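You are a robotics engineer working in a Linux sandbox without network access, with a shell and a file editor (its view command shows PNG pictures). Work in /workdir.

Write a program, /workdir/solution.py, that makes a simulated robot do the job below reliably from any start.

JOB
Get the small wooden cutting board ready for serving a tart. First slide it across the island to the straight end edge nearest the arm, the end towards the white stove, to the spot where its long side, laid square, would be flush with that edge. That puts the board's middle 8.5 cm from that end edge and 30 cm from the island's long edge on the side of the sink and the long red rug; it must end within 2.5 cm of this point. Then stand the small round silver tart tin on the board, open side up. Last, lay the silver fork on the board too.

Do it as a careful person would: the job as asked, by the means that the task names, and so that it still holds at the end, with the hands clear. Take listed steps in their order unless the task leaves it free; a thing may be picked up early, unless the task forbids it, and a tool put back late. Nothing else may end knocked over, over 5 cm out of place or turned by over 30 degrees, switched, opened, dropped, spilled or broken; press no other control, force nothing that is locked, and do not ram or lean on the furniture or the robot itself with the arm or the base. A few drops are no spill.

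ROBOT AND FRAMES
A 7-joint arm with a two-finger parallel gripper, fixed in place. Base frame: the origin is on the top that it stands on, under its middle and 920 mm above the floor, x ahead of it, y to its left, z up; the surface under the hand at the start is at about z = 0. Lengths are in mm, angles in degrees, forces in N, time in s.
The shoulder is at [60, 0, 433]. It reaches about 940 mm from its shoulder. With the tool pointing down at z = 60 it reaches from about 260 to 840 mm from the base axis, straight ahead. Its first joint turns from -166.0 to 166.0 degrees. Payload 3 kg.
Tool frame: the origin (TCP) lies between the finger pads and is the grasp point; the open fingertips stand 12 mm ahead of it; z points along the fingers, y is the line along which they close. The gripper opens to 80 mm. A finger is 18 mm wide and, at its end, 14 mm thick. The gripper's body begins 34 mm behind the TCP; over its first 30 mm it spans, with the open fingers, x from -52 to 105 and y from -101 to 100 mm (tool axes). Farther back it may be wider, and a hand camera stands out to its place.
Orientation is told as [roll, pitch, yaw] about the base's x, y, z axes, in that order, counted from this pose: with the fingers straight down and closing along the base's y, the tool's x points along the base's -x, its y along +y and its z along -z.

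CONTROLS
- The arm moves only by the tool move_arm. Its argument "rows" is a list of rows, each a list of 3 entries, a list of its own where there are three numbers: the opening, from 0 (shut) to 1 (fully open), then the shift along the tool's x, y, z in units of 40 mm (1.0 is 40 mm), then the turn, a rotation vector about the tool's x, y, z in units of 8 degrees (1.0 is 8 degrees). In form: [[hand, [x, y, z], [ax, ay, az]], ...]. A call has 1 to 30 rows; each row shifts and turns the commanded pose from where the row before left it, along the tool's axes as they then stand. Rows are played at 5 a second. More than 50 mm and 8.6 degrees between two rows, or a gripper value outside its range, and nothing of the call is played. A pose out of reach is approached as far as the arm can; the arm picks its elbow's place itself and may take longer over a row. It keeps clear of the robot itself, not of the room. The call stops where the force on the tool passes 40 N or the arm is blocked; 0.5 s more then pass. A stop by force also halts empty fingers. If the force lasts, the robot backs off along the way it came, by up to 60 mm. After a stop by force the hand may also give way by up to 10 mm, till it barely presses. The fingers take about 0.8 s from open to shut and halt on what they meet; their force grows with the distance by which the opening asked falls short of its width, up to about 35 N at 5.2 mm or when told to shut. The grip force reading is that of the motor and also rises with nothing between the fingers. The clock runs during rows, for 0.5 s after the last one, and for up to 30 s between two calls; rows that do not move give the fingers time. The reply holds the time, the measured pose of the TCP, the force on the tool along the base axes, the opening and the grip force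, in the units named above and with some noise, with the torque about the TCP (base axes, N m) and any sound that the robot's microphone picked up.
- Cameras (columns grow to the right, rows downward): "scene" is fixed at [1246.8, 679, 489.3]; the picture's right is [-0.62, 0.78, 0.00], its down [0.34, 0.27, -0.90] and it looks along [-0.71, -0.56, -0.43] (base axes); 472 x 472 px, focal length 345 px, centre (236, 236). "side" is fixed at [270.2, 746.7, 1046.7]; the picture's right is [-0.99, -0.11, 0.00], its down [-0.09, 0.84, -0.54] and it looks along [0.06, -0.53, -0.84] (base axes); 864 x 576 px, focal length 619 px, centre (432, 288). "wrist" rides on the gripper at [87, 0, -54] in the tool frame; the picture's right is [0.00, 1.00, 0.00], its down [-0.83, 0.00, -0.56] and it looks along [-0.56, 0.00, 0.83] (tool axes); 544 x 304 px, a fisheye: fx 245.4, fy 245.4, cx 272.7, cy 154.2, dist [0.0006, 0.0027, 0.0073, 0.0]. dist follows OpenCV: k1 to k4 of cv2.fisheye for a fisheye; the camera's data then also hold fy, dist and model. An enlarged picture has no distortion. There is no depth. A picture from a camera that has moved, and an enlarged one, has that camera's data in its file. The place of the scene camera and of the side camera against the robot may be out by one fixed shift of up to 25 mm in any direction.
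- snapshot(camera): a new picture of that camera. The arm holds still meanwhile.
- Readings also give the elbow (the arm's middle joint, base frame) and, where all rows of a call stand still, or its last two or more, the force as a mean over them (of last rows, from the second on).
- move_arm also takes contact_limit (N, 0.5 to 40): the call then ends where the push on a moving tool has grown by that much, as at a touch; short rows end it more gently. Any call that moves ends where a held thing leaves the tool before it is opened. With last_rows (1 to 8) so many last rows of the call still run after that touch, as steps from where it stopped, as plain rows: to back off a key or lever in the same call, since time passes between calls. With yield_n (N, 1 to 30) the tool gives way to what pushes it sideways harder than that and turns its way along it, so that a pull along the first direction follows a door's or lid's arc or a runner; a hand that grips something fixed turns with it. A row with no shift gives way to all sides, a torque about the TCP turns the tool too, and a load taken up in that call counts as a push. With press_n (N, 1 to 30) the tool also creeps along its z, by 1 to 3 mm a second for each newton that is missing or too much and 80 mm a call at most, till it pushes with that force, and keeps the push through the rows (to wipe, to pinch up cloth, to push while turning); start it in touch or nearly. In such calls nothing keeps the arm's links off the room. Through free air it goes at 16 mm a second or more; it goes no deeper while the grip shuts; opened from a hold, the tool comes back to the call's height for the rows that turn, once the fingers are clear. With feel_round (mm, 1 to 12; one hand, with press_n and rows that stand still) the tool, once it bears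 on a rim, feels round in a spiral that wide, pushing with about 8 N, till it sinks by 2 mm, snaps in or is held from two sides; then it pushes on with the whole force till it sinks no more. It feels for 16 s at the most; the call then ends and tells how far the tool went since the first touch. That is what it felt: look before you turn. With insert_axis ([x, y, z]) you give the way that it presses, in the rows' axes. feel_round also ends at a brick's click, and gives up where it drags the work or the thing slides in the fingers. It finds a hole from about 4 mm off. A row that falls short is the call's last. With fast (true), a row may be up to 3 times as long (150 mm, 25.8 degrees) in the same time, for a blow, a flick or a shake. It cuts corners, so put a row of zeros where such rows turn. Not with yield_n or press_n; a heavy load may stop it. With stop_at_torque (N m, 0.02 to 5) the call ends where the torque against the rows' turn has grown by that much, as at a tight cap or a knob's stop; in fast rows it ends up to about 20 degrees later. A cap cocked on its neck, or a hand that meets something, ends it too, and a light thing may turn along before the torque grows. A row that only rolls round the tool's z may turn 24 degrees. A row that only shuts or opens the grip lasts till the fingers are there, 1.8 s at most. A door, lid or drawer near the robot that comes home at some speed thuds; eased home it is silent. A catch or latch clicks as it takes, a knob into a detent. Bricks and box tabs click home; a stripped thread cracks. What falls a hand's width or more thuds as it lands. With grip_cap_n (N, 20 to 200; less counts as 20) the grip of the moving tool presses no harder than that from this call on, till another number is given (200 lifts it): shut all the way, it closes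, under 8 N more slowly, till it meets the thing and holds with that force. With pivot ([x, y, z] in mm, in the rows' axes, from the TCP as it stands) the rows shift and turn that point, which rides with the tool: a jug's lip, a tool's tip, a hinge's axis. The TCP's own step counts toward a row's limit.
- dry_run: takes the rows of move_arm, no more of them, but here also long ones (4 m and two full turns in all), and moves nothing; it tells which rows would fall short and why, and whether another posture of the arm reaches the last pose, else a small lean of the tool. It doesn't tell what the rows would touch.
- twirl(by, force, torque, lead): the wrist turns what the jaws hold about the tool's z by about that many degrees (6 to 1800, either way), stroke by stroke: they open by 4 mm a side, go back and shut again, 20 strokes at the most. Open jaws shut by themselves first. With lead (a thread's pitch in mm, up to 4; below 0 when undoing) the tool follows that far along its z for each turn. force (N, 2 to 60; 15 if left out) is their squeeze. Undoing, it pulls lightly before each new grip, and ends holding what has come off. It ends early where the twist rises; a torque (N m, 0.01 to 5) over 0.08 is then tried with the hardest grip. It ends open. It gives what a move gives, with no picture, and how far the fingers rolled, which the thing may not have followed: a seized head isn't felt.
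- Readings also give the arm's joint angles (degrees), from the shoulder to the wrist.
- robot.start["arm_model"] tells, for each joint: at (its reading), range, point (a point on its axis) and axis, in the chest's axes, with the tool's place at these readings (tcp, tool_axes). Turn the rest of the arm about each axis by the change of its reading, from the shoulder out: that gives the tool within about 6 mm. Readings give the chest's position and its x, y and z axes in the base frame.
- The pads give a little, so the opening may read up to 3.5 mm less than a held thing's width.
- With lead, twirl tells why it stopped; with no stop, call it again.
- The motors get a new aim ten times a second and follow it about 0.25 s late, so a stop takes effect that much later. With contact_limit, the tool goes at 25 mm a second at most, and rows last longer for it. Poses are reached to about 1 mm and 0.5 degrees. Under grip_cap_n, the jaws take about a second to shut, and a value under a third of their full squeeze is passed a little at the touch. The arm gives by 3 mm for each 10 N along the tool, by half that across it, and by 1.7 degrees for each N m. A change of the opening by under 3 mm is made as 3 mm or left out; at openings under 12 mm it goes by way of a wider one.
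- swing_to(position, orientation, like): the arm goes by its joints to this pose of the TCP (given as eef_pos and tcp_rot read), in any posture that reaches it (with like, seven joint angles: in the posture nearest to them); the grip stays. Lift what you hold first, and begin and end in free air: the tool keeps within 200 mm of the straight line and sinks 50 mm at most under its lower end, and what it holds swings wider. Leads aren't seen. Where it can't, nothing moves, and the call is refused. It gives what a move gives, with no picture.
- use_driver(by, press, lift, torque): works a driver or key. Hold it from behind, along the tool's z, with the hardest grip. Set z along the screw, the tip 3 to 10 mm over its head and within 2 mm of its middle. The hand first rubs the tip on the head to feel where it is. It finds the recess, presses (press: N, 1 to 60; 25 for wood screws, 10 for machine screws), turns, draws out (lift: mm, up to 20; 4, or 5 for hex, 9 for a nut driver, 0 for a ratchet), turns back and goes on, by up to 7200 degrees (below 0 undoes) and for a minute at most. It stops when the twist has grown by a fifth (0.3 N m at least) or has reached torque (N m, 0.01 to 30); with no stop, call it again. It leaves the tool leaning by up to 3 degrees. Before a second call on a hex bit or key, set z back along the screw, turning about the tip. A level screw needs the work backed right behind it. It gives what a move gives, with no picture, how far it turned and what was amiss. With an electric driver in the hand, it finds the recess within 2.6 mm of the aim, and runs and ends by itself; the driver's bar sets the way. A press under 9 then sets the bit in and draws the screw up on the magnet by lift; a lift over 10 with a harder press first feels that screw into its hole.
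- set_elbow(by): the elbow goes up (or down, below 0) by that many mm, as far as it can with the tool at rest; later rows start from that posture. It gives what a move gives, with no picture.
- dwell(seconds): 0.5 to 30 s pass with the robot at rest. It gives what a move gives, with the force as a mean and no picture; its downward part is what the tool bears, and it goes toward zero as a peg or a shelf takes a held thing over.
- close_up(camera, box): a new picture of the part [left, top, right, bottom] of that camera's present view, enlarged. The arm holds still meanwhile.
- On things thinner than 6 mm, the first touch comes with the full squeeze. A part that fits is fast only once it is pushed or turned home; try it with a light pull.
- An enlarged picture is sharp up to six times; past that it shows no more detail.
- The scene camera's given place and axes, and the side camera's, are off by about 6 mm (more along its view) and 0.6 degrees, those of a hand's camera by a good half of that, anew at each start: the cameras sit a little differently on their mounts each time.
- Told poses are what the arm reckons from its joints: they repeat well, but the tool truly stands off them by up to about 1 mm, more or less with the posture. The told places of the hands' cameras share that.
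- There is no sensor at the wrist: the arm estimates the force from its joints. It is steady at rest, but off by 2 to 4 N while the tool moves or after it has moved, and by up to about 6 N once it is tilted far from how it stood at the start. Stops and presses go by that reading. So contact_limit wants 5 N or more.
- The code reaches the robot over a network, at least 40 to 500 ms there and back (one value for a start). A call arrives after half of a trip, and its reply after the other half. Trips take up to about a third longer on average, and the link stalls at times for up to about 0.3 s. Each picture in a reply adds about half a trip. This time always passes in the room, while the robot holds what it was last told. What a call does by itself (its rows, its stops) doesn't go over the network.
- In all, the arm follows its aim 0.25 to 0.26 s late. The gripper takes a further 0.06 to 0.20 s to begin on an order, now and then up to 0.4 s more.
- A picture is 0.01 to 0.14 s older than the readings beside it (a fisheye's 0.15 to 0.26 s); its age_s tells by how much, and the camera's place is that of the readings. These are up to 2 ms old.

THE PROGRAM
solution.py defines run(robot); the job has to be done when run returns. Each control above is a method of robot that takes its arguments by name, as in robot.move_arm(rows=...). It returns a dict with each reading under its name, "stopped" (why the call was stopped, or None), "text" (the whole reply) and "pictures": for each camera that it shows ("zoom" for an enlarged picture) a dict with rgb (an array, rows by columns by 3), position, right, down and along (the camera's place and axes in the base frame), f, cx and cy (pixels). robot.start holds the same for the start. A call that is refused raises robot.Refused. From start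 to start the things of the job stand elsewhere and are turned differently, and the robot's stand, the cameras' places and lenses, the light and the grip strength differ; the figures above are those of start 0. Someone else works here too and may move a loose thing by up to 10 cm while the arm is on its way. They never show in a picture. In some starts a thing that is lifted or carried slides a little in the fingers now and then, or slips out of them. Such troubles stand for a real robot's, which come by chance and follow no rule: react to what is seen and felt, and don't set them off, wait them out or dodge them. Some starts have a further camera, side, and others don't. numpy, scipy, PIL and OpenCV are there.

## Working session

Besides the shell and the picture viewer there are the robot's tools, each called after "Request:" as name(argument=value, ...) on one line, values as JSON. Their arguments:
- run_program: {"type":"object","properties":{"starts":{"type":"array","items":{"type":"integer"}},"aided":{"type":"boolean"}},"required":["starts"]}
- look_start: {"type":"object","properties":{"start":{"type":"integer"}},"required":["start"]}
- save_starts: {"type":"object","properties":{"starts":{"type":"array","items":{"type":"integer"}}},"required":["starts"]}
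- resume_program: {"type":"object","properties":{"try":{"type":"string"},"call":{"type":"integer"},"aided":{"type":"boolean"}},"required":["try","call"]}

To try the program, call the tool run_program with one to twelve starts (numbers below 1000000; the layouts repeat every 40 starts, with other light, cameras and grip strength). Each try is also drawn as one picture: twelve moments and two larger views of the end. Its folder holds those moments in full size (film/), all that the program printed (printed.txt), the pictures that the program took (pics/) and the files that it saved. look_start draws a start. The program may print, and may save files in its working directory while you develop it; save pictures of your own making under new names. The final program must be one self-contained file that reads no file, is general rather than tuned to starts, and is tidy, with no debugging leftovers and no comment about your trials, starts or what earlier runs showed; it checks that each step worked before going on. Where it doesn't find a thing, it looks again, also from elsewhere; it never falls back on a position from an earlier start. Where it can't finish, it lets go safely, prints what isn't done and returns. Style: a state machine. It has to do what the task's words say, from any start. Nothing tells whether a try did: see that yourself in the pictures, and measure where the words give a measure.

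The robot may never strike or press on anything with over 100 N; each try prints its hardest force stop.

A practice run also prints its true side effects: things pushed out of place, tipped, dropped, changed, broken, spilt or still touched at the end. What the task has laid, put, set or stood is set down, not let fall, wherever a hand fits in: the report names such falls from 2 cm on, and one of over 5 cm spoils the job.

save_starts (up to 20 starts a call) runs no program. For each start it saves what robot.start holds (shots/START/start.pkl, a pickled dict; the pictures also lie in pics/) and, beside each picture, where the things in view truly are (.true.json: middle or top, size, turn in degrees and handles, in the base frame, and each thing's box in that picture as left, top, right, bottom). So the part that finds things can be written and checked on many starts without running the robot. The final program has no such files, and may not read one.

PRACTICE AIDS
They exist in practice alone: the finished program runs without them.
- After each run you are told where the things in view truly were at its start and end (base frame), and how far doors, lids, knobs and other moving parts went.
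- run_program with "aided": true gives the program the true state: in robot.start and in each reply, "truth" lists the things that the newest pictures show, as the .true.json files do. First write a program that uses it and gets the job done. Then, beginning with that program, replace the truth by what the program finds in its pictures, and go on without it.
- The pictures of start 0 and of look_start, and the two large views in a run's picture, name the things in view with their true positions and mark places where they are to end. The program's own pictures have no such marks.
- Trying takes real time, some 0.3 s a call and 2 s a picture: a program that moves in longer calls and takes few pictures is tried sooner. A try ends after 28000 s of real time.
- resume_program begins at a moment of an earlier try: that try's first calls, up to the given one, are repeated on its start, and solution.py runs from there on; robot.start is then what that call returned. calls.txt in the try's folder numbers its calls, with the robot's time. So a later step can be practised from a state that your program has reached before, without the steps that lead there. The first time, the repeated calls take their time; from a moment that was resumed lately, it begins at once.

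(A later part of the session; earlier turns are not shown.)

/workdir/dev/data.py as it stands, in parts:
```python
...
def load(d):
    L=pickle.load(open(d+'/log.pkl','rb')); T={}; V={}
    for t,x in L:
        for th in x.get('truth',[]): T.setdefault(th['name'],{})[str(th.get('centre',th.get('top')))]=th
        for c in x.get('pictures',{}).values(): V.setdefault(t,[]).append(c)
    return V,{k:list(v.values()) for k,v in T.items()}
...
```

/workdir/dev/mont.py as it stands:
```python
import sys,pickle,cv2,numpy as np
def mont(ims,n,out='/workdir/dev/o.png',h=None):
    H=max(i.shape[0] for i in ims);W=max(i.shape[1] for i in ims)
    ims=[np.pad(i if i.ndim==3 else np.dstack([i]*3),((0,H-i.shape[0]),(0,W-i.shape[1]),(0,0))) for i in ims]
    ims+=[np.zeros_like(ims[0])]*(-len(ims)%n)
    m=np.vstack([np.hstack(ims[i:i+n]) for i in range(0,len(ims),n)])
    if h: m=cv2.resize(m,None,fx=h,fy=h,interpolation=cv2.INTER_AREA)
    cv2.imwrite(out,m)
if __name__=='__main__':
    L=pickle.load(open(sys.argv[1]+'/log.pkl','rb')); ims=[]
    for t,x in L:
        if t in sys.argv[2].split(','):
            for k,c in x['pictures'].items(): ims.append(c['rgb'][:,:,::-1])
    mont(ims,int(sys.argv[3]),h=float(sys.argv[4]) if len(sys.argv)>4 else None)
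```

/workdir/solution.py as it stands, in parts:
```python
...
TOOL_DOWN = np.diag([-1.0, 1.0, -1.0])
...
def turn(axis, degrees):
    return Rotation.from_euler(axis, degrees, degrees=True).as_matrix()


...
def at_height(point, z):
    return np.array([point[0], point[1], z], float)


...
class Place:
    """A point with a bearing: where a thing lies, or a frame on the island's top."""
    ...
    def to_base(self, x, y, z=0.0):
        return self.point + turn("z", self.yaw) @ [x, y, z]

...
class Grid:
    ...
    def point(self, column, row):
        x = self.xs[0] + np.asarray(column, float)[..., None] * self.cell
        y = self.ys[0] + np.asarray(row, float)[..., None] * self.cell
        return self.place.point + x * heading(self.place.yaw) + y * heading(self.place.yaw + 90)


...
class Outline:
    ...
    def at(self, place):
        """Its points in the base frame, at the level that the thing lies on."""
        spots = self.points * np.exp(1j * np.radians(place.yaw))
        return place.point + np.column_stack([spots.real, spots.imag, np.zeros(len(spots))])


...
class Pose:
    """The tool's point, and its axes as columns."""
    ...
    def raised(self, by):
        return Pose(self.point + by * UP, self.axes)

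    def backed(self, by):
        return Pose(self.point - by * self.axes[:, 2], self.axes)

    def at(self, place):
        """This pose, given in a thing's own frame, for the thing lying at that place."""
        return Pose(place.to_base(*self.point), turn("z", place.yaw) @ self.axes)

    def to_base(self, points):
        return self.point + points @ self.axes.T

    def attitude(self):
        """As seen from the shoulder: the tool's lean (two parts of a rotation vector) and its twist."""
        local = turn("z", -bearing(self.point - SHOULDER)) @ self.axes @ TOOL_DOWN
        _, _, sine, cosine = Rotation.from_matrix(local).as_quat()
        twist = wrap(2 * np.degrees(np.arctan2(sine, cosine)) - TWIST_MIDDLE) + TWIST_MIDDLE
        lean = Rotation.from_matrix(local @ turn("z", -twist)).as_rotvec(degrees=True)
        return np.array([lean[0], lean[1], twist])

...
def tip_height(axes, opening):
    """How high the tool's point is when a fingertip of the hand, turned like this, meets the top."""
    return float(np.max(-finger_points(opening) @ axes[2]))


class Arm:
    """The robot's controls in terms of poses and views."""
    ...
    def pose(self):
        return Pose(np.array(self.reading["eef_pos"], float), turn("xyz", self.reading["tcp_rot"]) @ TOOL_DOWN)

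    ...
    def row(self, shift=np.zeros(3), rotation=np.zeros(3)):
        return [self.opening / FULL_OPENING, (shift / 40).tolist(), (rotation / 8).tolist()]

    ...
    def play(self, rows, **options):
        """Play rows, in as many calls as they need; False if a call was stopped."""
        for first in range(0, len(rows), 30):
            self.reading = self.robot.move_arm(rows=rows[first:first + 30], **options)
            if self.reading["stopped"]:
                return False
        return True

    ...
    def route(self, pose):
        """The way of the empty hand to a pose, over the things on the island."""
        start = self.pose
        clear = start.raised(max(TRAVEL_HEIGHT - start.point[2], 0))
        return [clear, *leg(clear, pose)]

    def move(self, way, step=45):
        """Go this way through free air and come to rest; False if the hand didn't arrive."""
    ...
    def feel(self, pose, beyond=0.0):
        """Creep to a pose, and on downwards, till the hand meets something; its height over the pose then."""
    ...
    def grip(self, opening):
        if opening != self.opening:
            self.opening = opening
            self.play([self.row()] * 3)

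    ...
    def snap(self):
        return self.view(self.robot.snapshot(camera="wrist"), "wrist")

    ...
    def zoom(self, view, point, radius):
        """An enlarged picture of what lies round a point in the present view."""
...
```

```bash
cd /workdir; head -50 runs/008_start0/printed.txt | cut -c1-200; echo ------; head -100 runs/008_start3/printed.txt | cut -c1-220
```

```text
SURVEY #0 t=0
   board_in bread board s0.75 at [-132, -410, 0] yaw 0 ERR 1.7 / -0.0 (tilt 0)
   mount [ 4.1  1.4  0.6  0.  -0.2 -0.2] wood 0.50 goal [470. 570.   0.] -45.0 ERR [0.2 1.6 0. ]
FIND_BOARD #13 t=21
   board_in bread board s0.76 at [-132, -410, 0] yaw 0 ERR 1.7 / -0.0 (tilt 0)
SLIDE_BOARD #15 t=27
   choose cost 0.9 (best 0.9) att [ 0.  0. -9.] strain 0.0 [ 0. 25. 34.]
   hover bread board s0.51 at [-135, -412, 0] yaw -0 ERR 1.3 / -0.0 (tilt 0)
      #20 move_arm stopped: stopped in row 3: the force on the tool changed by as much as was asked; the commanded pose now lies on the ro | z 34.6 F [-0.5, -0.3, 1.1] gap 80.1 []
   feel 0.6 q [67, 40, 4, 140, -71, 3, 96]
FIND_BOARD #24 t=44
   board_in bread board s0.69 at [-73, -67, 0] yaw 2 ERR 1.5 / -0.6 (tilt 0)
FIND_BOARD #26 t=47
   board_in bread board s0.80 at [-73, -67, 0] yaw 3 ERR 1.7 / -0.5 (tilt 0)
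SLIDE_BOARD #28 t=49
   choose cost 0.0 (best 0.0) att [ 0.  0. -9.] strain 0.0 [ 0.  0. 34.]
   hover bread board s0.54 at [-76, -65, 0] yaw 3 ERR 1.7 / -0.5 (tilt 0)
      #33 move_arm stopped: stopped in row 3: the force on the tool changed by as much as was asked; the commanded pose now lies on the ro | z 34.4 F [-2.0, 1.2, 1.2] gap 80.1 []
   feel 0.4 q [38, 62, 25, 92, -39, 36, 37]
FIND_BOARD #37 t=62
   board_in bread board s0.78 at [-5, -7, 0] yaw 1 ERR 1.2 / 0.1 (tilt 0)
SLIDE_BOARD #39 t=64
   choose cost 0.0 (best 0.0) att [ 0.  0. -9.] strain 0.0 [ 0.  0. 34.]
   hover bread board s0.62 at [-8, -4, 0] yaw 1 ERR 2.3 / 0.1 (tilt 0)
      #44 move_arm stopped: stopped in row 3: the force on the tool changed by as much as was asked; the commanded pose now lies on the ro | z 34.6 F [-1.0, 0.5, 1.6] gap 80.1 []
   feel 0.6 q [35, 67, 24, 80, -35, 41, 27]
FIND_BOARD #48 t=76
   board_in bread board s0.80 at [-2, -5, 0] yaw 0 ERR 1.8 / -0.0 (tilt 0)
FIND_THING #50 t=78
   examine tart tin s0.89 at [700, -97, 0] yaw 0 ERR 1.0 / 0.0 (tilt 0) 0
PICK_UP #63 t=98
   choose cost 0.7 (best 0.7) att [ 10. -20. -64.] strain 0.0 gripcost 0.0
   hover tart tin s0.85 at [700, -98, 0] yaw 0 ERR 1.0 / 0.0 (tilt 0)
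   feel 0.8 q [-8, 80, 10, 58, 5, 24, 54]
   grip 0 gap 2.7 force 35.4
CARRY #69 t=109
   choose cost 0.0 (best 0.0) att [ 12. -21. -61.] strain 0.0 [-45.  18.  22.]
SET_DOWN #73 t=119
   board_in None
      #75 move_arm stopped: stopped in row 4: the force on the tool changed by as much as was asked; the commanded pose now lies on the ro | z 52.6 F [-0.2, -0.8, -0.6] gap 2.2 []
      #76 move_arm stopped: stopped in row 2: the force on the tool changed by as much as was asked; the commanded pose now lies on the ro | z 52.5 F [0.6, -1.6, 0.6] gap 2.2 []
   feel 7.1 q [38, 59, 18, 100, -4, 3, 54]
   grip 22 gap 22.3 force 0.1
FIND_BOARD #78 t=126
   board_in bread board s0.79 at [-2, -5, 0] yaw 0 ERR 1.8 / -0.0 (tilt 0)
FIND_THING #80 t=129
   examine tart tin s0.88 at [-48, 9, 22] yaw 0 ERR 1.3 / 0.0 (tilt 0) 0
FIND_THING #83 t=131
   examine silver fork s0.63 at [776, -274, 0] yaw -5 ERR 2.4 / -0.1 (tilt 0) 0
PICK_UP #87 t=139
------
SURVEY #0 t=0
   board_in bread board s0.62 at [-12, -438, 0] yaw 0 ERR 1.7 / -0.0 (tilt 0)
   mount [ 1.   0.2 -4.4 -0.2 -0.1 -0.3] wood 0.42 goal [469. 571.   0.] -45.0 ERR [-0.9  1.4  0. ]
FIND_BOARD #14 t=24
   board_in bread board s0.71 at [-15, -438, 0] yaw 0 ERR 1.8 / -0.0 (tilt 0)
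SLIDE_BOARD #16 t=30
   choose cost 4.8 (best 4.8) att [ 0.  0. -9.] strain 0.0 [ 0. 45. 34.]
   hover bread board s0.49 at [-15, -439, 0] yaw 0 ERR 3.2 / -0.0 (tilt 0)
      #21 move_arm stopped: stopped in row 3: the force on the tool changed by as much as was asked; the commanded pose now lies on the ro | z 34.3 F [0.1, -0.9, 0.4] gap 80.0 []
   feel 0.3 q [45, 39, 7, 142, -107, 4, 113]
FIND_BOARD #25 t=49
   board_in bread board s0.81 at [0, 0, 0] yaw 0 ERR 2.6 / -0.0 (tilt 0)
FIND_THING #27 t=52
      #38 move_arm stopped: None | z 222.0 F [-0.2, -0.7, 0.4] gap 80.0 ['out of reach, approached as far as the arm can: row 12 (row 12: the arm is stretched; short by 10.0 mm and 1.0 degrees)']
      #39 move_arm stopped: None | z 222.2 F [0.2, -1.3, 0.6] gap 80.0 ['out of reach, approached as far as the arm can: row 1 (row 1: the arm is stretched; short by 7.0 mm and 1.0 degrees)']
   MOVE FAILED [847. -47. 222.] [850. -41. 218.] [-7.4, 75.8, 14.7, 26.4, -14.1, 83.8, 2.8]
   examine tart tin s0.89 at [705, -160, 0] yaw 0 ERR 1.0 / 0.0 (tilt 0) 0
PICK_UP #41 t=74
   choose cost 0.3 (best 0.3) att [ 19. -11. -30.] strain 0.0 gripcost 0.0
   hover tart tin s0.85 at [705, -162, 0] yaw 0 ERR 1.3 / 0.0 (tilt 0)
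   feel -0.4 q [-19, 79, 18, 59, 6, 36, 14]
   grip 0 gap 5.2 force 26.6
CARRY #47 t=86
   choose cost 0.0 (best 0.0) att [ 21. -12. -30.] strain 0.0 [-45.  18.  22.]
SET_DOWN #51 t=96
   board_in None
      #53 move_arm stopped: stopped in row 4: the force on the tool changed by as much as was asked; the commanded pose now lies on the ro | z 53.2 F [-0.2, -1.5, -2.0] gap 2.3 []
      #54 move_arm stopped: stopped in row 2: the force on the tool changed by as much as was asked; the commanded pose now lies on the ro | z 52.3 F [-0.7, -0.2, -0.3] gap 2.3 []
   feel 6.9 q [27, 66, 29, 88, -7, 23, 19]
   grip 22 gap 22.5 force 0.1
FIND_BOARD #56 t=104
   board_in bread board s0.80 at [0, 0, 0] yaw 0 ERR 2.6 / -0.0 (tilt 0)
FIND_THING #58 t=107
   examine tart tin s0.89 at [-45, 16, 22] yaw 0 ERR 0.7 / 0.0 (tilt 0) 0
FIND_THING #61 t=110
   examine silver fork s0.73 at [720, -293, 0] yaw -18 ERR 2.0 / -0.2 (tilt 0) 0
PICK_UP #64 t=116
   choose cost 0.6 (best 0.6) att [  0.   0. -53.] strain 0.0 gripcost 0.0
   hover silver fork s0.60 at [719, -294, 0] yaw -20 ERR 1.3 / -1.9 (tilt 0)
      #69 move_arm stopped: stopped in row 4: the force on the tool changed by as much as was asked; the commanded pose now lies on the ro | z 12.4 F [0.1, -1.3, -0.3] gap 34.4 []
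   feel 0.4 q [-8, 69, -3, 73, 5, 38, 52]
   grip 0 gap 0.0 force 18.8
   grip 30 gap 30.0 force 0.1
FIND_THING #72 t=133
   examine silver fork s0.79 at [746, -233, 0] yaw -13 ERR 2.3 / 0.9 (tilt 0) 0
PICK_UP #75 t=137
   choose cost 16.2 (best 16.2) att [-15. -13. 131.] strain 0.6 gripcost 10.2
   hover silver fork s0.76 at [745, -235, 0] yaw -14 ERR 1.9 / 0.2 (tilt 0)
      #80 move_arm stopped: stopped in row 4: the force on the tool changed by as much as was asked; the commanded pose now lies on the ro | z 14.9 F [-0.2, -0.6, 0.9] gap 34.4 []
   feel 0.5 q [-14, 80, 11, 54, -42, 39, -103]
   grip 0 gap 7.6 force 25.9
CARRY #81 t=152
   choose cost 0.8 (best 0.8) att [-20.   3.  81.] strain 0.0 [ -0. -52.  22.]
      #83 move_arm stopped: stopped in row 4: the held thing left the tool; the commanded pose is now the measured one | z 57.8 F [-0.2, -2.2, 1.4] gap 0.0 []
   MOVE FAILED [ 817. -102.   58.] [440. 527.  72.] [-13.5, 68.5, 10.3, 69.4, -43.6, 36.6, -97.6]
   grip 30 gap 30.0 force 0.1
FIND_BOARD #85 t=157
   board_in bread board s0.80 at [0, 0, 0] yaw 0 ERR 2.6 / -0.0 (tilt 0)
FIND_THING #87 t=163
   examine tart tin s0.86 at [-45, 16, 22] yaw 0 ERR 1.0 / 0.0 (tilt 0) 0
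FIND_THING #90 t=166
   examine silver fork s0.78 at [742, -233, 0] yaw -14 ERR 1.8 / -0.1 (tilt 0) 0
PICK_UP #93 t=173
   choose cost 15.6 (best 15.6) att [-15. -13. 130.] strain 0.0 gripcost 10.2
   hover silver fork s0.77 at [740, -235, 0] yaw -14 ERR 1.6 / -0.3 (tilt 0)
      #98 move_arm stopped: stopped in row 4: the force on the tool changed by as much as was asked; the commanded pose now lies on the ro | z 15.1 F [-1.6, -0.3, 1.4] gap 33.6 []
   feel 0.7 q [-13, 79, 10, 55, -41, 38, -102]
   grip 0 gap 7.3 force 25.9
CARRY #99 t=188
   choose cost 0.8 (best 0.8) att [-20.   3.  81.] strain 0.0 [ -0. -52.  22.]
      #101 move_arm stopped: stopped in row 23: the held thing left the tool; the commanded pose is now the measured one | z 57.2 F [1.4, -0.5, -1.6] gap 0.0 []
   MOVE FAILED [586. 281.  57.] [440. 527.  72.] [21.7, 47.7, 7.6, 108.7, -56.8, 30.1, -55.9]
   grip 30 gap 30.0 force 0.0
FIND_BOARD #103 t=197
   board_in bread board s0.80 at [0, 0, 0] yaw 0 ERR 2.6 / -0.0 (tilt 0)
FIND_THING #105 t=201
   examine tart tin s0.87 at [-45, 15, 22] yaw 0 ERR 0.8 / 0.0 (tilt 0) 0
FIND_THING #108 t=204
   examine silver fork s0.72 at [316, -134, 0] yaw -5 ERR 1.9 / 0.1 (tilt 0) 0
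PICK_UP #111 t=208
   choose cost 33.7 (best 33.7) att [19. -6. 74.] strain 0.0 gripcost 29.0
   hover silver fork s0.70 at [315, -136, 0] yaw -4 ERR 1.4 / 0.5 (tilt 0)
      #116 move_arm stopped: stopped in row 4: the force on the tool changed by as much as was asked; the commanded pose now lies on the ro | z 15.7 F [-1.5, -2.5, 3.2] gap 34.2 []
   feel 1.3 q [-8, 60, 28, 111, -15, 15, -78]
   grip 0 gap 0.0 force 20.3
   grip 30 gap 30.0 force 0.0
FIND_THING #120 t=228
   examine silver fork s0.71 at [320, -129, 0] yaw -6 ERR 1.3 / 0.3 (tilt 0) 0
PICK_UP #123 t=232
   choose cost 38.0 (best 38.0) att [-11. -10. 131.] strain 0.0 gripcost 33.5
   hover silver fork s0.59 at [320, -131, 0] yaw -6 ERR 0.6 / -0.2 (tilt 0)
      #128 move_arm stopped: stopped in row 4: the force on the tool changed by as much as was asked; the commanded pose now lies on the ro | z 15.6 F [-2.2, -1.8, 1.8] gap 34.0 []
   feel 1.7 q [18, 53, 8, 108, -65, 18, -74]
   grip 0 gap 0.0 force 19.9
   grip 30 gap 30.0 force 0.0
FIND_THING #132 t=252
   examine silver fork s0.70 at [318, -125, 0] yaw -5 ERR 1.1 / -0.0 (tilt 0) 0
PICK_UP #135 t=257
   choose cost 26.3 (best 26.3) att [ -4.  -3. -47.] strain 0.0 gripcost 25.2
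   hover silver fork s0.62 at [317, -125, 0] yaw -5 ERR 1.1 / -0.3 (tilt 0)
```

View /workdir/runs/008_start3/film.png

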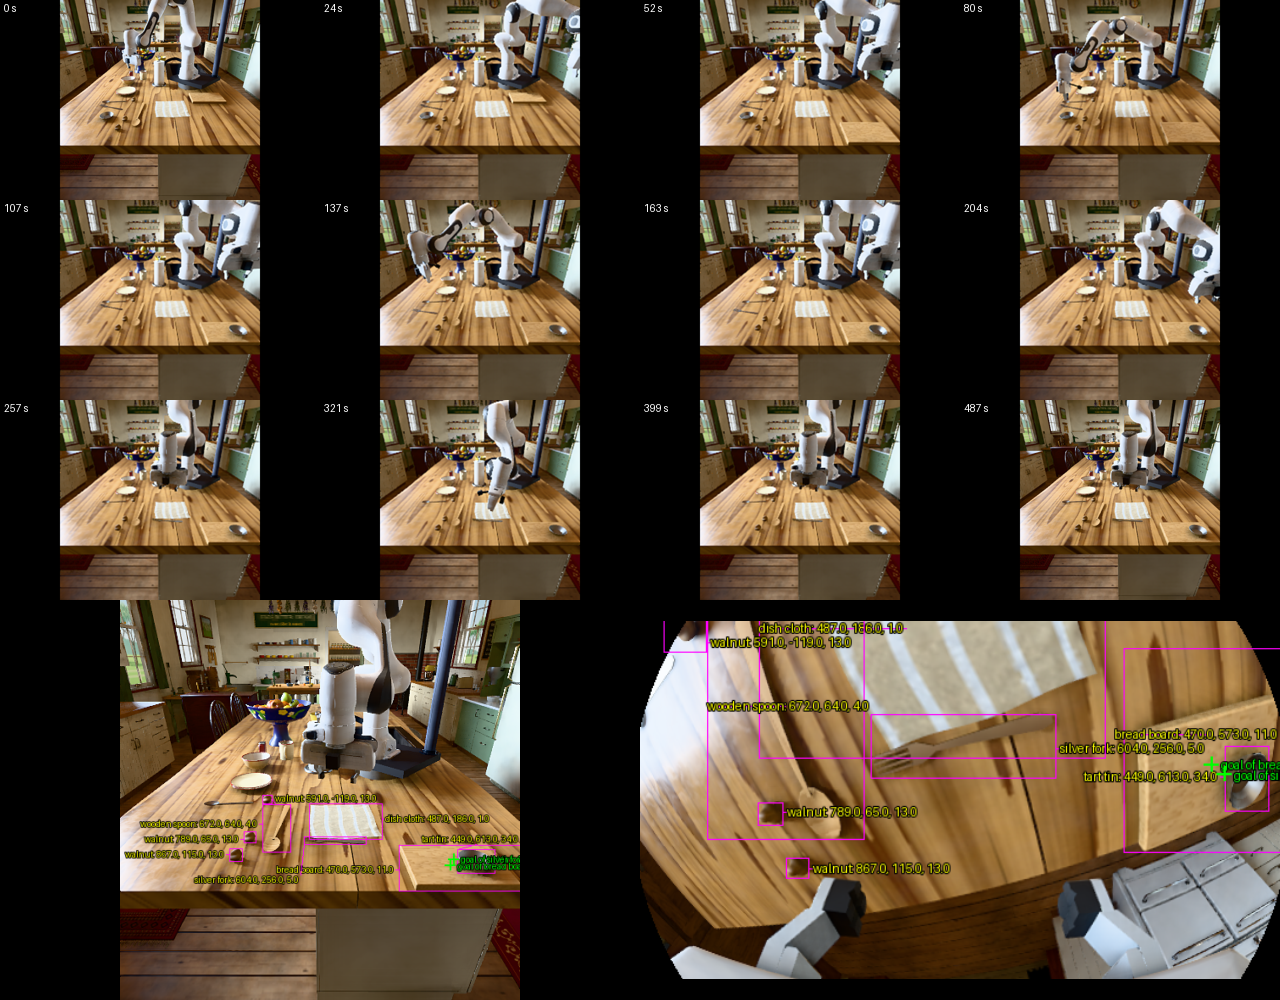

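```bash
cd /workdir; cat > dev/trace.py <<'E'
import sys,pickle,numpy as np
d,name=sys.argv[1:3]; lo,hi=(int(x) for x in sys.argv[3:5])
L,m,g=pickle.load(open(d+'/log.pkl','rb'))
for i,(n,k,x) in enumerate(L):
    if lo<=i<=hi and n!='dry_run':
        t=[t for t in x.get('truth',[]) if t['name']==name]
        print(i,n,len(k.get('rows',[])),{a:b for a,b in k.items() if a not in('rows','camera')},'t',x.get('t'),np.round(x['eef_pos'],1).tolist(),np.round(x['tcp_rot']).tolist(),'F',x['wrist_force'],'gap',x['finger_gap'],t and (t[0]['centre'],t[0]['yaw'],t[0].get('tilt')), [l for l in x['text'].split('\n') if 'hear' in l or 'sound' in l])
E
python dev/trace.py runs/008_start0 'bread board' 15 26; python dev/trace.py runs/008_start3 'silver fork' 64 84;  python dev/trace.py runs/008_start3 'silver fork' 96 104; python dev/trace.py runs/008_start3 'silver fork' 113 182 | grep -B1 -A1 'gap 0\.'; sed -n 100,125p runs/008_start3/printed.txt | cut -c1-150
```

```text
   hover silver fork s0.62 at [317, -125, 0] yaw -5 ERR 1.1 / -0.3 (tilt 0)
      #140 move_arm stopped: stopped in row 4: the force on the tool changed by as much as was asked; the commanded pose now lies on the ro | z 14.6 F
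   feel 1.9 q [30, 53, -3, 109, -4, 15, 53]
   grip 0 gap 0.0 force 20.0
   grip 30 gap 30.0 force 0.1
FIND_THING #143 t=274
   examine silver fork s0.60 at [317, -126, 0] yaw -3 ERR 1.2 / 0.8 (tilt 0) 0
PICK_UP #146 t=277
   choose cost 10.7 (best 10.7) att [-10.  -0.  90.] strain 0.0 gripcost 7.2
   hover None
FIND_THING #149 t=284
   examine silver fork s0.60 at [317, -126, 0] yaw -3 ERR 1.2 / 0.9 (tilt 0) 0
PICK_UP #152 t=289
   choose cost 10.7 (best 10.7) att [-10.  -0.  90.] strain 0.0 gripcost 7.2
   hover None
FIND_THING #155 t=297
   examine silver fork s0.60 at [317, -126, 0] yaw -3 ERR 1.2 / 0.8 (tilt 0) 0
PICK_UP #158 t=302
   choose cost 10.7 (best 10.7) att [-10.  -0.  90.] strain 0.0 gripcost 7.2
   hover None
FIND_THING #161 t=309
   examine silver fork s0.60 at [317, -126, 0] yaw -3 ERR 1.2 / 0.8 (tilt 0) 0
PICK_UP #164 t=314
   choose cost 10.7 (best 10.7) att [-10.  -0.  90.] strain 0.0 gripcost 7.2
   hover None
FIND_THING #167 t=321Traceback (most recent call last):
  File "/workdir/dev/trace.py", line 7, in <module>
    print(i,n,len(k.get('rows',[])),{a:b for a,b in k.items() if a not in('rows','camera')},'t',x.get('t'),np.round(x['eef_pos'],1).tolist(),np.round(x['tcp_rot']).tolist(),'F',x['wrist_force'],'gap',x['finger_gap'],t and (t[0]['centre'],t[0]['yaw'],t[0].get('tilt')), [l for l in x['text'].split('\n') if 'hear' in l or 'sound' in l])
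                                                                                                                    ~^^^^^^^^^^^
KeyError: 'eef_pos'
Traceback (most recent call last):
  File "/workdir/dev/trace.py", line 7, in <module>
    print(i,n,len(k.get('rows',[])),{a:b for a,b in k.items() if a not in('rows','camera')},'t',x.get('t'),np.round(x['eef_pos'],1).tolist(),np.round(x['tcp_rot']).tolist(),'F',x['wrist_force'],'gap',x['finger_gap'],t and (t[0]['centre'],t[0]['yaw'],t[0].get('tilt')), [l for l in x['text'].split('\n') if 'hear' in l or 'sound' in l])
                                                                                                                    ~^^^^^^^^^^^
KeyError: 'eef_pos'
Traceback (most recent call last):
  File "/workdir/dev/trace.py", line 7, in <module>
    print(i,n,len(k.get('rows',[])),{a:b for a,b in k.items() if a not in('rows','camera')},'t',x.get('t'),np.round(x['eef_pos'],1).tolist(),np.round(x['tcp_rot']).tolist(),'F',x['wrist_force'],'gap',x['finger_gap'],t and (t[0]['centre'],t[0]['yaw'],t[0].get('tilt')), [l for l in x['text'].split('\n') if 'hear' in l or 'sound' in l])
                                                                                                                    ~^^^^^^^^^^^
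KeyError: 'eef_pos'
Traceback (most recent call last):
  File "/workdir/dev/trace.py", line 7, in <module>
    print(i,n,len(k.get('rows',[])),{a:b for a,b in k.items() if a not in('rows','camera')},'t',x.get('t'),np.round(x['eef_pos'],1).tolist(),np.round(x['tcp_rot']).tolist(),'F',x['wrist_force'],'gap',x['finger_gap'],t and (t[0]['centre'],t[0]['yaw'],t[0].get('tilt')), [l for l in x['text'].split('\n') if 'hear' in l or 'sound' in l])
                                                                                                                    ~^^^^^^^^^^^
KeyError: 'eef_pos'
```

```bash
cd /workdir; cat > dev/trace.py <<'E'
import sys,pickle,numpy as np
d,name=sys.argv[1:3]; lo,hi=(int(x) for x in sys.argv[3:5])
L,m,g=pickle.load(open(d+'/log.pkl','rb'))
for i,(n,k,x) in enumerate(L):
    if lo<=i<=hi and n!='dry_run':
        t=[t for t in x.get('truth',[]) if t['name']==name]; t=t and (t[0]['centre'],t[0]['yaw'],t[0].get('tilt'))
        if 'eef_pos' not in x: print(i,n,t); continue
        print(i,len(k.get('rows',[])),*['%s=%s'%(a[:5],b) for a,b in k.items() if a not in('rows','camera')],'t',x.get('t'),np.round(x['eef_pos'],1).tolist(),np.round(x['tcp_rot']).astype(int).tolist(),'F',x['wrist_force'],'gap',x['finger_gap'],t or '', *[l for l in x['text'].split('\n') if 'hear' in l or 'sound' in l])
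E
python dev/trace.py runs/008_start0 'bread board' 15 26; python dev/trace.py runs/008_start3 'silver fork' 64 84;  python dev/trace.py runs/008_start3 'silver fork' 96 102; python dev/trace.py runs/008_start3 'silver fork' 113 120;  python dev/trace.py runs/008_start3 'silver fork' 138 143
python - <<'E'
import pickle,sys
sys.path.insert(0,'/workdir/dev')
from mont import mont
L,m,g=pickle.load(open('/workdir/runs/008_start3/log.pkl','rb'))
P=lambda i:list(L[i][2]['pictures'].values())[0]['rgb'][:,:,::-1]
idx=[i for i in range(len(L)) if L[i][0]=='snapshot']; print(idx)
mont([P(i) for i in (19,44,52,67,114,149)],2)
E
```

```text
15 snapshot ([85.0, 374.0, 11.0], -45.0, 0)
17 9 t 30.2 [104.2, 391.5, 123.8] [0, 0, 45] F [-1.6, 0.3, 1.7] gap 80.1 ([85.0, 374.0, 11.0], -45.0, 0)
18 snapshot ([85.0, 374.0, 11.0], -45.0, 0)
19 4 t 32.2 [101.8, 392.3, 52.1] [0, 0, 45] F [-1.0, 0.2, 1.7] gap 80.1 ([-2.0, 391.0, 11.0], -48.0, 0)
20 3 conta=6.0 t 34.0 [100.9, 391.4, 34.6] [0, 0, 45] F [-0.5, -0.3, 1.1] gap 80.1 ([-8.0, 393.0, 11.0], -48.0, 0)
21 3 press=12.0 t 35.2 [100.7, 392.8, 34.3] [0, 0, 45] F [-3.1, -1.7, 14.9] gap 79.9 ([-8.0, 393.0, 11.0], -48.0, 0)
22 29 press=12.0 t 41.7 [490.6, 588.0, 34.4] [0, 0, 45] F [-5.8, -1.8, 11.0] gap 79.9 ([371.0, 576.0, 11.0], -42.0, 0)
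23 4 t 43.2 [489.2, 586.0, 77.8] [0, 0, 45] F [-1.8, 1.0, 0.3] gap 80.1 ([371.0, 576.0, 11.0], -42.0, 0)
24 3 t 44.5 [490.5, 588.2, 84.4] [0, 0, 45] F [-0.8, -1.3, -0.7] gap 80.1 ([371.0, 576.0, 11.0], -42.0, 0)
25 8 t 46.8 [453.5, 544.0, 318.0] [0, 5, 54] F [0.6, -0.4, -0.8] gap 80.1 ([371.0, 576.0, 11.0], -42.0, 0)
26 snapshot ([371.0, 576.0, 11.0], -42.0, 0)
64 close_up ([769.0, -145.0, 5.0], -63.0, 0)
66 12 t 122.7 [763.8, -132.4, 102.2] [0, 0, -63] F [1.0, -2.5, -0.7] gap 34.4 ([769.0, -145.0, 5.0], -63.0, 0)
67 snapshot ([769.0, -145.0, 5.0], -63.0, 0)
68 4 t 125.2 [763.3, -132.2, 43.6] [0, 0, -65] F [-0.6, -0.6, -1.4] gap 34.4 ([830.0, -121.0, 5.0], -59.0, 0)
69 4 conta=6.0 t 127.7 [763.7, -132.2, 12.4] [0, 0, -65] F [0.1, -1.3, -0.3] gap 34.4 ([830.0, -121.0, 5.0], -59.0, 0)
70 3 t 129.6 [763.7, -132.3, 12.4] [0, 0, -65] F [0.4, -1.5, -1.0] gap 0.0 ([830.0, -121.0, 5.0], -59.0, 0)
71 3 t 131.4 [763.7, -132.3, 12.4] [0, 0, -65] F [0.5, -1.4, -1.0] gap 30.0 ([830.0, -121.0, 5.0], -59.0, 0)
72 5 t 133.2 [763.3, -132.8, 62.4] [0, 0, -65] F [2.3, -0.5, 1.6] gap 30.0 ([830.0, -121.0, 5.0], -59.0, 0)
73 13 t 136.6 [768.9, -144.1, 218.2] [0, 5, -12] F [1.3, -2.4, 0.1] gap 79.8 ([830.0, -121.0, 5.0], -59.0, 0)
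74 snapshot ([830.0, -121.0, 5.0], -59.0, 0)
75 close_up ([830.0, -121.0, 5.0], -59.0, 0)
77 21 t 144.8 [821.2, -104.4, 98.2] [0, 20, 122] F [-1.7, -1.0, -0.5] gap 34.4 ([830.0, -121.0, 5.0], -59.0, 0)
78 snapshot ([830.0, -121.0, 5.0], -59.0, 0)
79 4 t 147.4 [828.5, -122.3, 44.5] [0, 20, 121] F [1.2, -2.6, -0.7] gap 34.4 ([830.0, -121.0, 5.0], -59.0, 0)
80 4 conta=6.0 t 149.9 [833.7, -129.3, 14.9] [0, 20, 121] F [-0.2, -0.6, 0.9] gap 34.4 ([830.0, -121.0, 5.0], -59.0, 0)
81 3 t 151.7 [833.6, -129.5, 14.9] [0, 20, 121] F [-0.3, -1.2, 0.5] gap 7.6 ([829.0, -122.0, 5.0], -58.0, 0)
83 30 t 153.6 [816.7, -101.5, 57.8] [0, 20, 121] F [-0.2, -2.2, 1.4] gap 0.0 ([827.0, -118.0, 5.0], -59.0, 0)
84 3 t 155.3 [816.6, -101.8, 57.7] [0, 20, 121] F [0.3, -2.0, 1.5] gap 30.0 ([827.0, -118.0, 5.0], -59.0, 0)
96 snapshot ([827.0, -118.0, 5.0], -59.0, 0)
97 4 t 183.8 [825.0, -118.7, 44.4] [0, 20, 121] F [-1.3, -1.7, 1.1] gap 33.6 ([827.0, -118.0, 5.0], -59.0, 0)
98 4 conta=6.0 t 186.4 [830.8, -125.8, 15.1] [0, 20, 120] F [-1.6, -0.3, 1.4] gap 33.6 ([827.0, -118.0, 5.0], -59.0, 0)
99 3 t 188.2 [830.6, -126.2, 15.1] [0, 20, 120] F [0.9, -1.2, 0.1] gap 7.3 ([826.0, -118.0, 5.0], -59.0, 0)
101 30 t 193.7 [585.8, 280.7, 57.2] [0, 20, 134] F [1.4, -0.5, -1.6] gap 0.0 ([597.0, 251.0, 5.0], -50.0, 0)
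102 3 t 195.6 [585.8, 281.0, 57.1] [0, 20, 134] F [1.1, -0.3, -1.5] gap 30.0 ([597.0, 251.0, 5.0], -50.0, 0)
113 15 t 215.4 [593.9, 234.4, 98.7] [0, -20, 100] F [0.0, -1.5, 0.1] gap 34.0 ([597.0, 251.0, 5.0], -50.0, 0)
114 snapshot ([597.0, 251.0, 5.0], -50.0, 0)
115 4 t 218.0 [588.0, 252.3, 44.3] [0, -20, 101] F [1.0, -1.4, 0.8] gap 34.0 ([597.0, 251.0, 5.0], -50.0, 0)
116 4 conta=6.0 t 220.4 [586.7, 260.5, 15.7] [0, -20, 101] F [-1.5, -2.5, 3.2] gap 34.2 ([597.0, 251.0, 5.0], -50.0, 0)
117 3 t 222.2 [587.0, 259.9, 17.4] [0, -20, 101] F [-0.1, -1.5, 4.3] gap 0.0 ([595.0, 250.0, 5.0], -49.0, 0)
118 3 t 224.5 [586.7, 259.7, 17.6] [0, -20, 101] F [0.3, -0.8, 0.0] gap 30.0 ([603.0, 252.0, 5.0], -51.0, 0)
119 5 t 226.3 [589.6, 243.8, 62.7] [0, -20, 101] F [0.2, -0.8, 1.1] gap 30.0 ([603.0, 252.0, 5.0], -51.0, 0)
120 3 t 227.7 [590.2, 242.8, 64.5] [0, -20, 101] F [1.0, 0.8, 2.2] gap 30.0 ([603.0, 252.0, 5.0], -51.0, 0)
138 snapshot ([605.0, 257.0, 5.0], -50.0, 0)
139 4 t 266.1 [593.0, 270.8, 43.8] [0, -5, -20] F [-1.6, -2.4, -0.4] gap 33.8 ([605.0, 257.0, 5.0], -50.0, 0)
140 4 conta=6.0 t 268.5 [595.5, 269.4, 14.6] [0, -5, -20] F [-0.6, -1.3, 1.6] gap 33.8 ([605.0, 257.0, 5.0], -50.0, 0)
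141 3 t 270.3 [595.6, 269.6, 16.0] [0, -5, -20] F [-0.6, -3.5, 4.9] gap 0.0 ([604.0, 256.0, 5.0], -49.0, 0)
142 3 t 272.3 [595.2, 269.5, 16.1] [0, -5, -20] F [-1.0, -1.0, 0.6] gap 30.0 ([604.0, 256.0, 5.0], -49.0, 0)
143 5 t 274.1 [591.4, 271.3, 64.3] [0, -5, -20] F [-0.3, -1.2, 0.2] gap 30.0 ([604.0, 256.0, 5.0], -49.0, 0)
[3, 5, 8, 10, 12, 14, 16, 19, 27, 29, 31, 33, 35, 37, 40, 44, 52, 58, 60, 63, 67, 74, 78, 87, 89, 92, 96, 105, 107, 110, 114, 122, 126, 134, 138, 145, 149, 151, 155, 157, 161, 163, 167, 169, 173, 175, 179, 181, 185, 187, 191, 193, 197, 199, 203, 205, 209, 211, 215, 217, 221, 223, 227, 229, 233, 235, 239, 241, 245, 247]
```

View /workdir/dev/o.png

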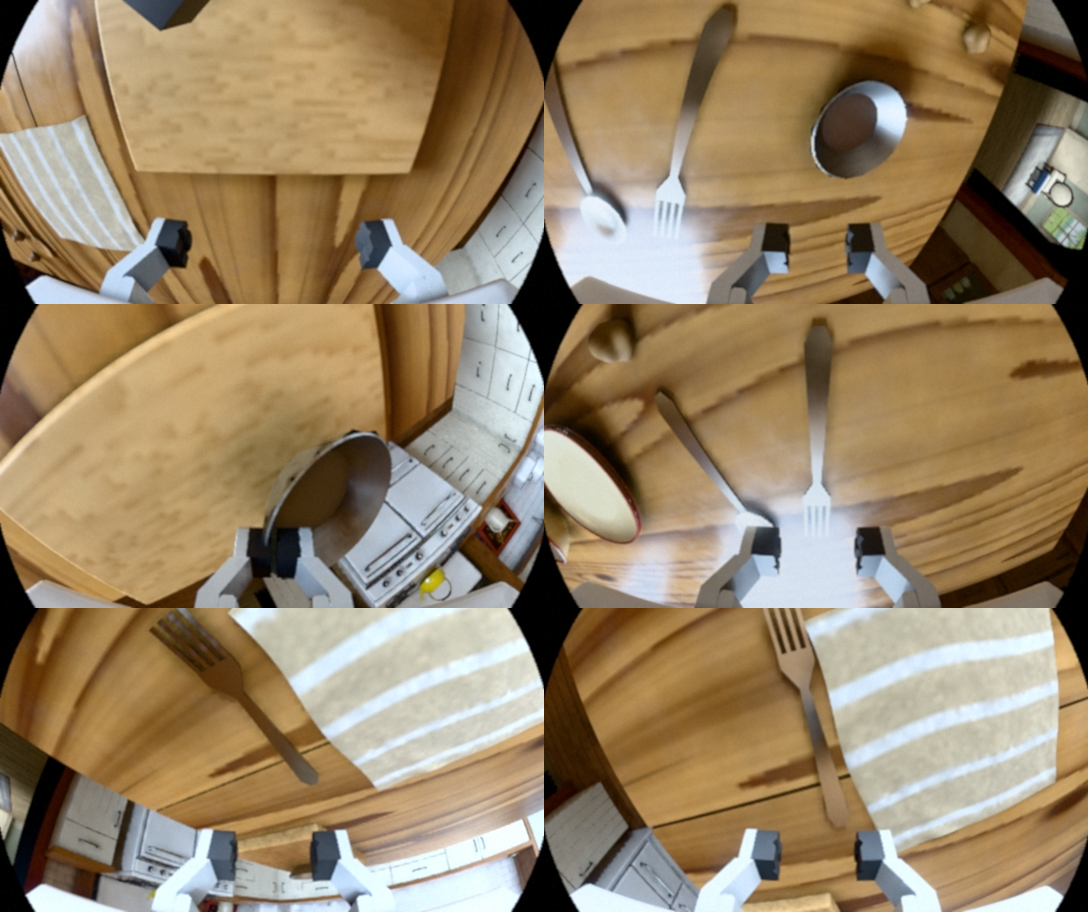

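```bash
cd /workdir; cat > dev/exp_fork.py <<'E'

def run(robot):
    arm=Arm(robot); T={}
    def truth():
        x=robot.snapshot(camera='wrist')
        for t in x['truth']: T[t['name']]=t
        return T['silver fork']
    for t in robot.start['truth']: T[t['name']]=t
    f=T['silver fork']
    def across(along,yaw,pitch,roll=0):
        axes=turn('z',yaw)@turn('y',pitch)@turn('x',roll)@TOOL_DOWN
        return Pose(np.array([along,0,tip_height(axes,34)]),axes)
    for along,pitch,skew,press in [(-15,0,0,0),(-15,0,0,0),(10,0,0,0),(-15,-20,0,0),(10,-20,0,0),(10,-20,0,8),(-40,-20,0,0),(-15,-20,0,8),(-15,-10,0,0),(-15,0,15,0),(-15,0,15,8),(-15,0,-30,8),(-15,-15,20,8),(-60,0,0,0),(-15,-25,0,8)]:
        place=Place(at_height(f['centre'],0),f['yaw'])
        flip=min((0,180),key=lambda k:abs(across(0,k,0).at(place).attitude()[2]-20))
        take=across(along,flip+skew,pitch).at(place)
        arm.opening=34; arm.move(arm.route(take.backed(32)))
        h=arm.feel(take,8)
        if press: arm.play([arm.row()]*3,press_n=press); z0=arm.pose.point[2]; arm.opening=0; arm.play([arm.row()]*5,press_n=press)
        else: z0=arm.pose.point[2]; arm.grip(0)
        g0,z1=arm.gap,arm.pose.point[2]; up=take.raised(44); ok=arm.move([up],step=25)
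        t1=truth(); v=arm.snap(); cv2.imwrite('g_%d_%d_%d_%d.png'%(along,pitch,skew,press),arm.zoom(v,arm.pose.to_base(np.array([0,0,8.])),30).picture['rgb'][:,:,::-1])
        side=Pose(up.point+[0,120,10],turn('z',30)@up.axes)
        ok2=ok and arm.move([side,up],step=25); t2=truth(); g1=arm.gap
        print((along,pitch,skew,press),'feel %.1f z %.1f>%.1f gap %.1f>%.1f'%(h,z0,z1,g0,g1),ok,ok2,'z',t1['foot_top_z'],t2['foot_top_z'],'tilt',t1['tilt'],t2['tilt'],'yaw',f['yaw'],t2['yaw'],'F',arm.reading['gripper_force'])
        if g1>2: arm.feel(take,8)
        arm.grip(30); arm.move([arm.pose.raised(90)]); f=truth()
E
cat src/[a-e]_*.py dev/exp_fork.py > solution.py
```

```text
(no output)
```

Request:
run_program(starts=[1,3], aided=true)

```text
start 1: the program ran to its end; ended at 332 s after 207 calls; force stops 4, the hardest at 40 N; side effects: none; picture: runs/009_start1/film.png
truly, at the start (base frame, mm): bread board middle [110.0, 575.0, 11.0], turned -45.0 degrees; island end top [283.0, 127.0, 0.0], turned -45.0 degrees; tart tin middle [774.0, -77.0, 12.0], turned 76.0 degrees; silver fork middle [636.0, -127.0, 5.0], turned -49.0 degrees; dish cloth middle [363.0, 205.0, 1.0], its own corners [[198.0, 196.0, 1.0], [365.0, 43.0, 1.0], [521.0, 212.0, 1.0], [353.0, 365.0, 1.0]], 100% lying open; wooden spoon middle [566.0, 99.0, 4.0], turned 40.0 degrees
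truly, at the end (base frame, mm): bread board middle [110.0, 575.0, 11.0], turned -45.0 degrees; island end top [283.0, 127.0, 0.0], turned -45.0 degrees; tart tin middle [774.0, -77.0, 12.0], turned 76.0 degrees; silver fork middle [652.0, -127.0, 5.0], turned -27.0 degrees; silver soup spoon middle [601.0, -177.0, 4.0], turned -40.0 degrees; walnut middle [485.0, -84.0, 13.0], turned -58.0 degrees; walnut middle [683.0, 101.0, 13.0], turned -52.0 degrees; wooden spoon middle [566.0, 99.0, 4.0], turned 40.0 degrees; cake plate middle [433.0, -278.0, 17.0], turned -45.0 degrees; cake plate middle [433.0, -277.0, 10.0], turned -45.0 degrees; walnut middle [761.0, 150.0, 13.0], turned -46.0 degrees; dish cloth middle [363.0, 205.0, 1.0], its own corners [[198.0, 196.0, 1.0], [365.0, 43.0, 1.0], [521.0, 212.0, 1.0], [353.0, 365.0, 1.0]], 100% lying open
(-15, 0, 0, 0) feel 0.0 z 12.0>12.0 gap 10.2>10.2 True True z [44.0, 53.0] [44.0, 54.0] tilt 0 0 yaw -49.0 -49.0 F 42.4
(-15, 0, 0, 0) feel 0.5 z 12.5>12.3 gap 10.2>10.2 True True z [43.0, 53.0] [44.0, 53.0] tilt 1 0 yaw -49.0 -50.0 F 42.2
(10, 0, 0, 0) feel 0.2 z 12.2>12.2 gap 7.4>7.4 True True z [44.0, 53.0] [43.0, 53.0] tilt 0 0 yaw -50.0 -49.0 F 41.2
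(-15, -20, 0, 0) feel 0.0 z 14.4>14.4 gap 10.0>10.0 True True z [43.0, 53.0] [44.0, 53.0] tilt 0 0 yaw -50.0 -50.0 F 42.1
(10, -20, 0, 0) feel -0.2 z 14.2>14.5 gap 7.3>7.3 True True z [43.0, 53.0] [44.0, 53.0] tilt 0 0 yaw -50.0 -49.0 F 42.2
(10, -20, 0, 8) feel -0.1 z 14.2>14.3 gap 7.4>7.4 True True z [43.0, 53.0] [44.0, 53.0] tilt 1 1 yaw -49.0 -49.0 F 41.6
(-40, -20, 0, 0) feel -0.1 z 14.3>14.3 gap 12.8>12.8 True True z [43.0, 54.0] [44.0, 55.0] tilt 0 1 yaw -49.0 -49.0 F 41.9
(-15, -20, 0, 8) feel 0.1 z 14.5>14.5 gap 10.1>10.1 True True z [44.0, 54.0] [43.0, 54.0] tilt 0 1 yaw -49.0 -49.0 F 42.0
(-15, -10, 0, 0) feel 0.1 z 13.5>13.5 gap 10.2>10.2 True True z [44.0, 53.0] [43.0, 53.0] tilt 0 0 yaw -49.0 -49.0 F 42.0
(-15, 0, 15, 0) feel 0.2 z 12.2>12.2 gap 9.8>9.8 True True z [43.0, 53.0] [43.0, 54.0] tilt 0 1 yaw -50.0 -34.0 F 42.1
(-15, 0, 15, 8) feel 0.3 z 12.3>12.3 gap 10.0>9.8 True True z [44.0, 53.0] [44.0, 53.0] tilt 0 0 yaw -34.0 -17.0 F 42.4
(-15, 0, -30, 8) feel 0.5 z 12.4>12.4 gap 9.8>9.8 True True z [43.0, 53.0] [44.0, 54.0] tilt 1 1 yaw -18.0 -48.0 F 42.3
(-15, -15, 20, 8) feel 0.3 z 14.1>14.0 gap 10.0>10.0 True True z [44.0, 53.0] [43.0, 54.0] tilt 0 0 yaw -49.0 -27.0 F 42.0
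(-60, 0, 0, 0) feel 0.3 z 12.3>12.3 gap 14.8>14.8 True True z [43.0, 53.0] [44.0, 53.0] tilt 1 0 yaw -28.0 -28.0 F 42.4
(-15, -25, 0, 8) feel 0.0 z 14.6>14.5 gap 10.0>10.0 True True z [44.0, 54.0] [44.0, 53.0] tilt 0 0 yaw -28.0 -27.0 F 42.1

start 3: the program ran to its end; ended at 283 s after 194 calls; force stops 2, the hardest at 40 N; side effects: silver fork was let fall 3 cm into its place; picture: runs/009_start3/film.png
truly, at the start (base frame, mm): bread board middle [151.0, 272.0, 11.0], turned -45.0 degrees; island end top [389.0, 92.0, 0.0], turned -45.0 degrees; tart tin middle [854.0, -42.0, 12.0], turned 17.0 degrees; silver fork middle [769.0, -145.0, 5.0], turned -63.0 degrees; cake plate middle [539.0, -313.0, 17.0], turned -45.0 degrees; cake plate middle [539.0, -312.0, 10.0], turned -45.0 degrees; walnut middle [591.0, -119.0, 13.0], turned -58.0 degrees; knob middle [184.0, -240.0, 275.0], turned -45.0 degrees; kitchen roll middle [184.0, -240.0, 125.0], turned -45.0 degrees; silver soup spoon middle [707.0, -212.0, 4.0], turned -40.0 degrees; soup bowl middle [391.0, -489.0, 31.0], turned -48.0 degrees; kitchen roll stand middle [184.0, -240.0, 138.0], turned -45.0 degrees; wooden spoon middle [672.0, 64.0, 4.0], turned 40.0 degrees; stoneware mug middle [197.0, -482.0, 46.0], turned 45.0 degrees
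truly, at the end (base frame, mm): bread board middle [151.0, 272.0, 11.0], turned -45.0 degrees; island end top [389.0, 92.0, 0.0], turned -45.0 degrees; tart tin middle [854.0, -42.0, 12.0], turned 17.0 degrees; silver fork middle [761.0, -105.0, 5.0], turned -38.0 degrees; silver soup spoon middle [707.0, -212.0, 4.0], turned -40.0 degrees; walnut middle [591.0, -119.0, 13.0], turned -58.0 degrees; walnut middle [789.0, 65.0, 13.0], turned -52.0 degrees; wooden spoon middle [672.0, 64.0, 4.0], turned 40.0 degrees; walnut middle [867.0, 115.0, 13.0], turned -46.0 degrees; cake plate middle [539.0, -313.0, 17.0], turned -45.0 degrees; cake plate middle [539.0, -312.0, 10.0], turned -45.0 degrees; dish cloth middle [469.0, 170.0, 1.0], its own corners [[304.0, 161.0, 1.0], [472.0, 8.0, 1.0], [627.0, 177.0, 1.0], [459.0, 330.0, 1.0]], 100% lying open
(-15, 0, 0, 0) feel 0.5 z 12.5>12.5 gap 10.5>0.0 False False z [0.0, 9.0] [0.0, 9.0] tilt 0 0 yaw -63.0 -61.0 F 18.6
(-15, 0, 0, 0) feel 0.6 z 12.6>12.6 gap 10.3>0.0 False False z [0.0, 9.0] [0.0, 9.0] tilt 0 0 yaw -61.0 -61.0 F 20.7
(10, 0, 0, 0) feel 0.5 z 12.5>12.5 gap 7.8>7.8 True True z [44.0, 53.0] [43.0, 53.0] tilt 0 0 yaw -61.0 -60.0 F 25.6
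(-15, -20, 0, 0) feel 0.5 z 14.9>14.9 gap 10.3>10.1 True True z [43.0, 52.0] [37.0, 57.0] tilt 1 3 yaw -61.0 -61.0 F 26.4
(10, -20, 0, 0) feel 0.5 z 14.9>15.0 gap 7.6>0.0 False False z [0.0, 9.0] [0.0, 9.0] tilt 0 0 yaw -61.0 -64.0 F 19.1
(10, -20, 0, 8) feel 0.5 z 15.0>15.1 gap 7.6>0.0 True False z [44.0, 53.0] [0.0, 9.0] tilt 0 0 yaw -64.0 -59.0 F 18.4
(-40, -20, 0, 0) feel 0.3 z 14.7>14.8 gap 12.8>12.8 True True z [43.0, 53.0] [42.0, 53.0] tilt 0 0 yaw -59.0 -58.0 F 25.8
(-15, -20, 0, 8) feel 0.4 z 15.0>14.9 gap 10.5>10.5 True True z [44.0, 53.0] [43.0, 52.0] tilt 0 0 yaw -58.0 -59.0 F 26.0
(-15, -10, 0, 0) feel 0.4 z 13.8>13.8 gap 10.5>10.3 True True z [40.0, 54.0] [39.0, 54.0] tilt 2 2 yaw -59.0 -59.0 F 26.2
(-15, 0, 15, 0) feel 0.5 z 12.5>12.5 gap 10.3>10.3 True True z [43.0, 53.0] [43.0, 53.0] tilt 0 0 yaw -59.0 -42.0 F 25.8
(-15, 0, 15, 8) feel 0.7 z 12.7>12.5 gap 10.5>10.5 True True z [44.0, 53.0] [44.0, 53.0] tilt 0 0 yaw -43.0 -26.0 F 25.8
(-15, 0, -30, 8) feel 0.4 z 12.4>12.4 gap 10.3>10.3 True True z [43.0, 54.0] [43.0, 53.0] tilt 1 1 yaw -27.0 -58.0 F 26.1
(-15, -15, 20, 8) feel 0.5 z 14.5>14.4 gap 10.3>0.0 False False z [0.0, 9.0] [0.0, 9.0] tilt 0 0 yaw -58.0 -36.0 F 19.2
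(-60, 0, 0, 0) feel 0.6 z 12.6>12.6 gap 15.1>15.1 True True z [41.0, 52.0] [43.0, 53.0] tilt 1 0 yaw -36.0 -36.0 F 26.0
(-15, -25, 0, 8) feel 0.6 z 15.0>15.1 gap 10.5>0.0 False False z [0.0, 9.0] [0.0, 9.0] tilt 0 0 yaw -37.0 -38.0 F 19.7
```

```bash
cd /workdir; grep -n -i -B3 -A1 'force on\|40 N\|passed' runs/009_start1/calls.txt | grep -v contact | cut -c1-220 | head -30; sed -n 1,14p runs/009_start1/calls.txt | cut -c1-200; python - <<'E'
import sys,glob,cv2
sys.path.insert(0,'/workdir/dev')
from mont import mont
mont([cv2.imread(f) for f in ['runs/009_start1/g_-15_0_0_0.png','runs/009_start1/g_10_-20_0_0.png','runs/009_start1/g_-60_0_0_0.png']],3,h=0.7)
E
```

```text
1 5.3 s move_arm
2 7.7 s move_arm
3 9.3 s move_arm
4 10.9 s move_arm
5 11.3 s snapshot
6 11.8 s snapshot
7 12.3 s close_up
8 15.8 s move_arm
9 16.1 s snapshot
10 19.3 s move_arm
11 21.2 s move_arm
12 23.0 s move_arm
13 23.4 s snapshot
14 25.4 s move_arm
```

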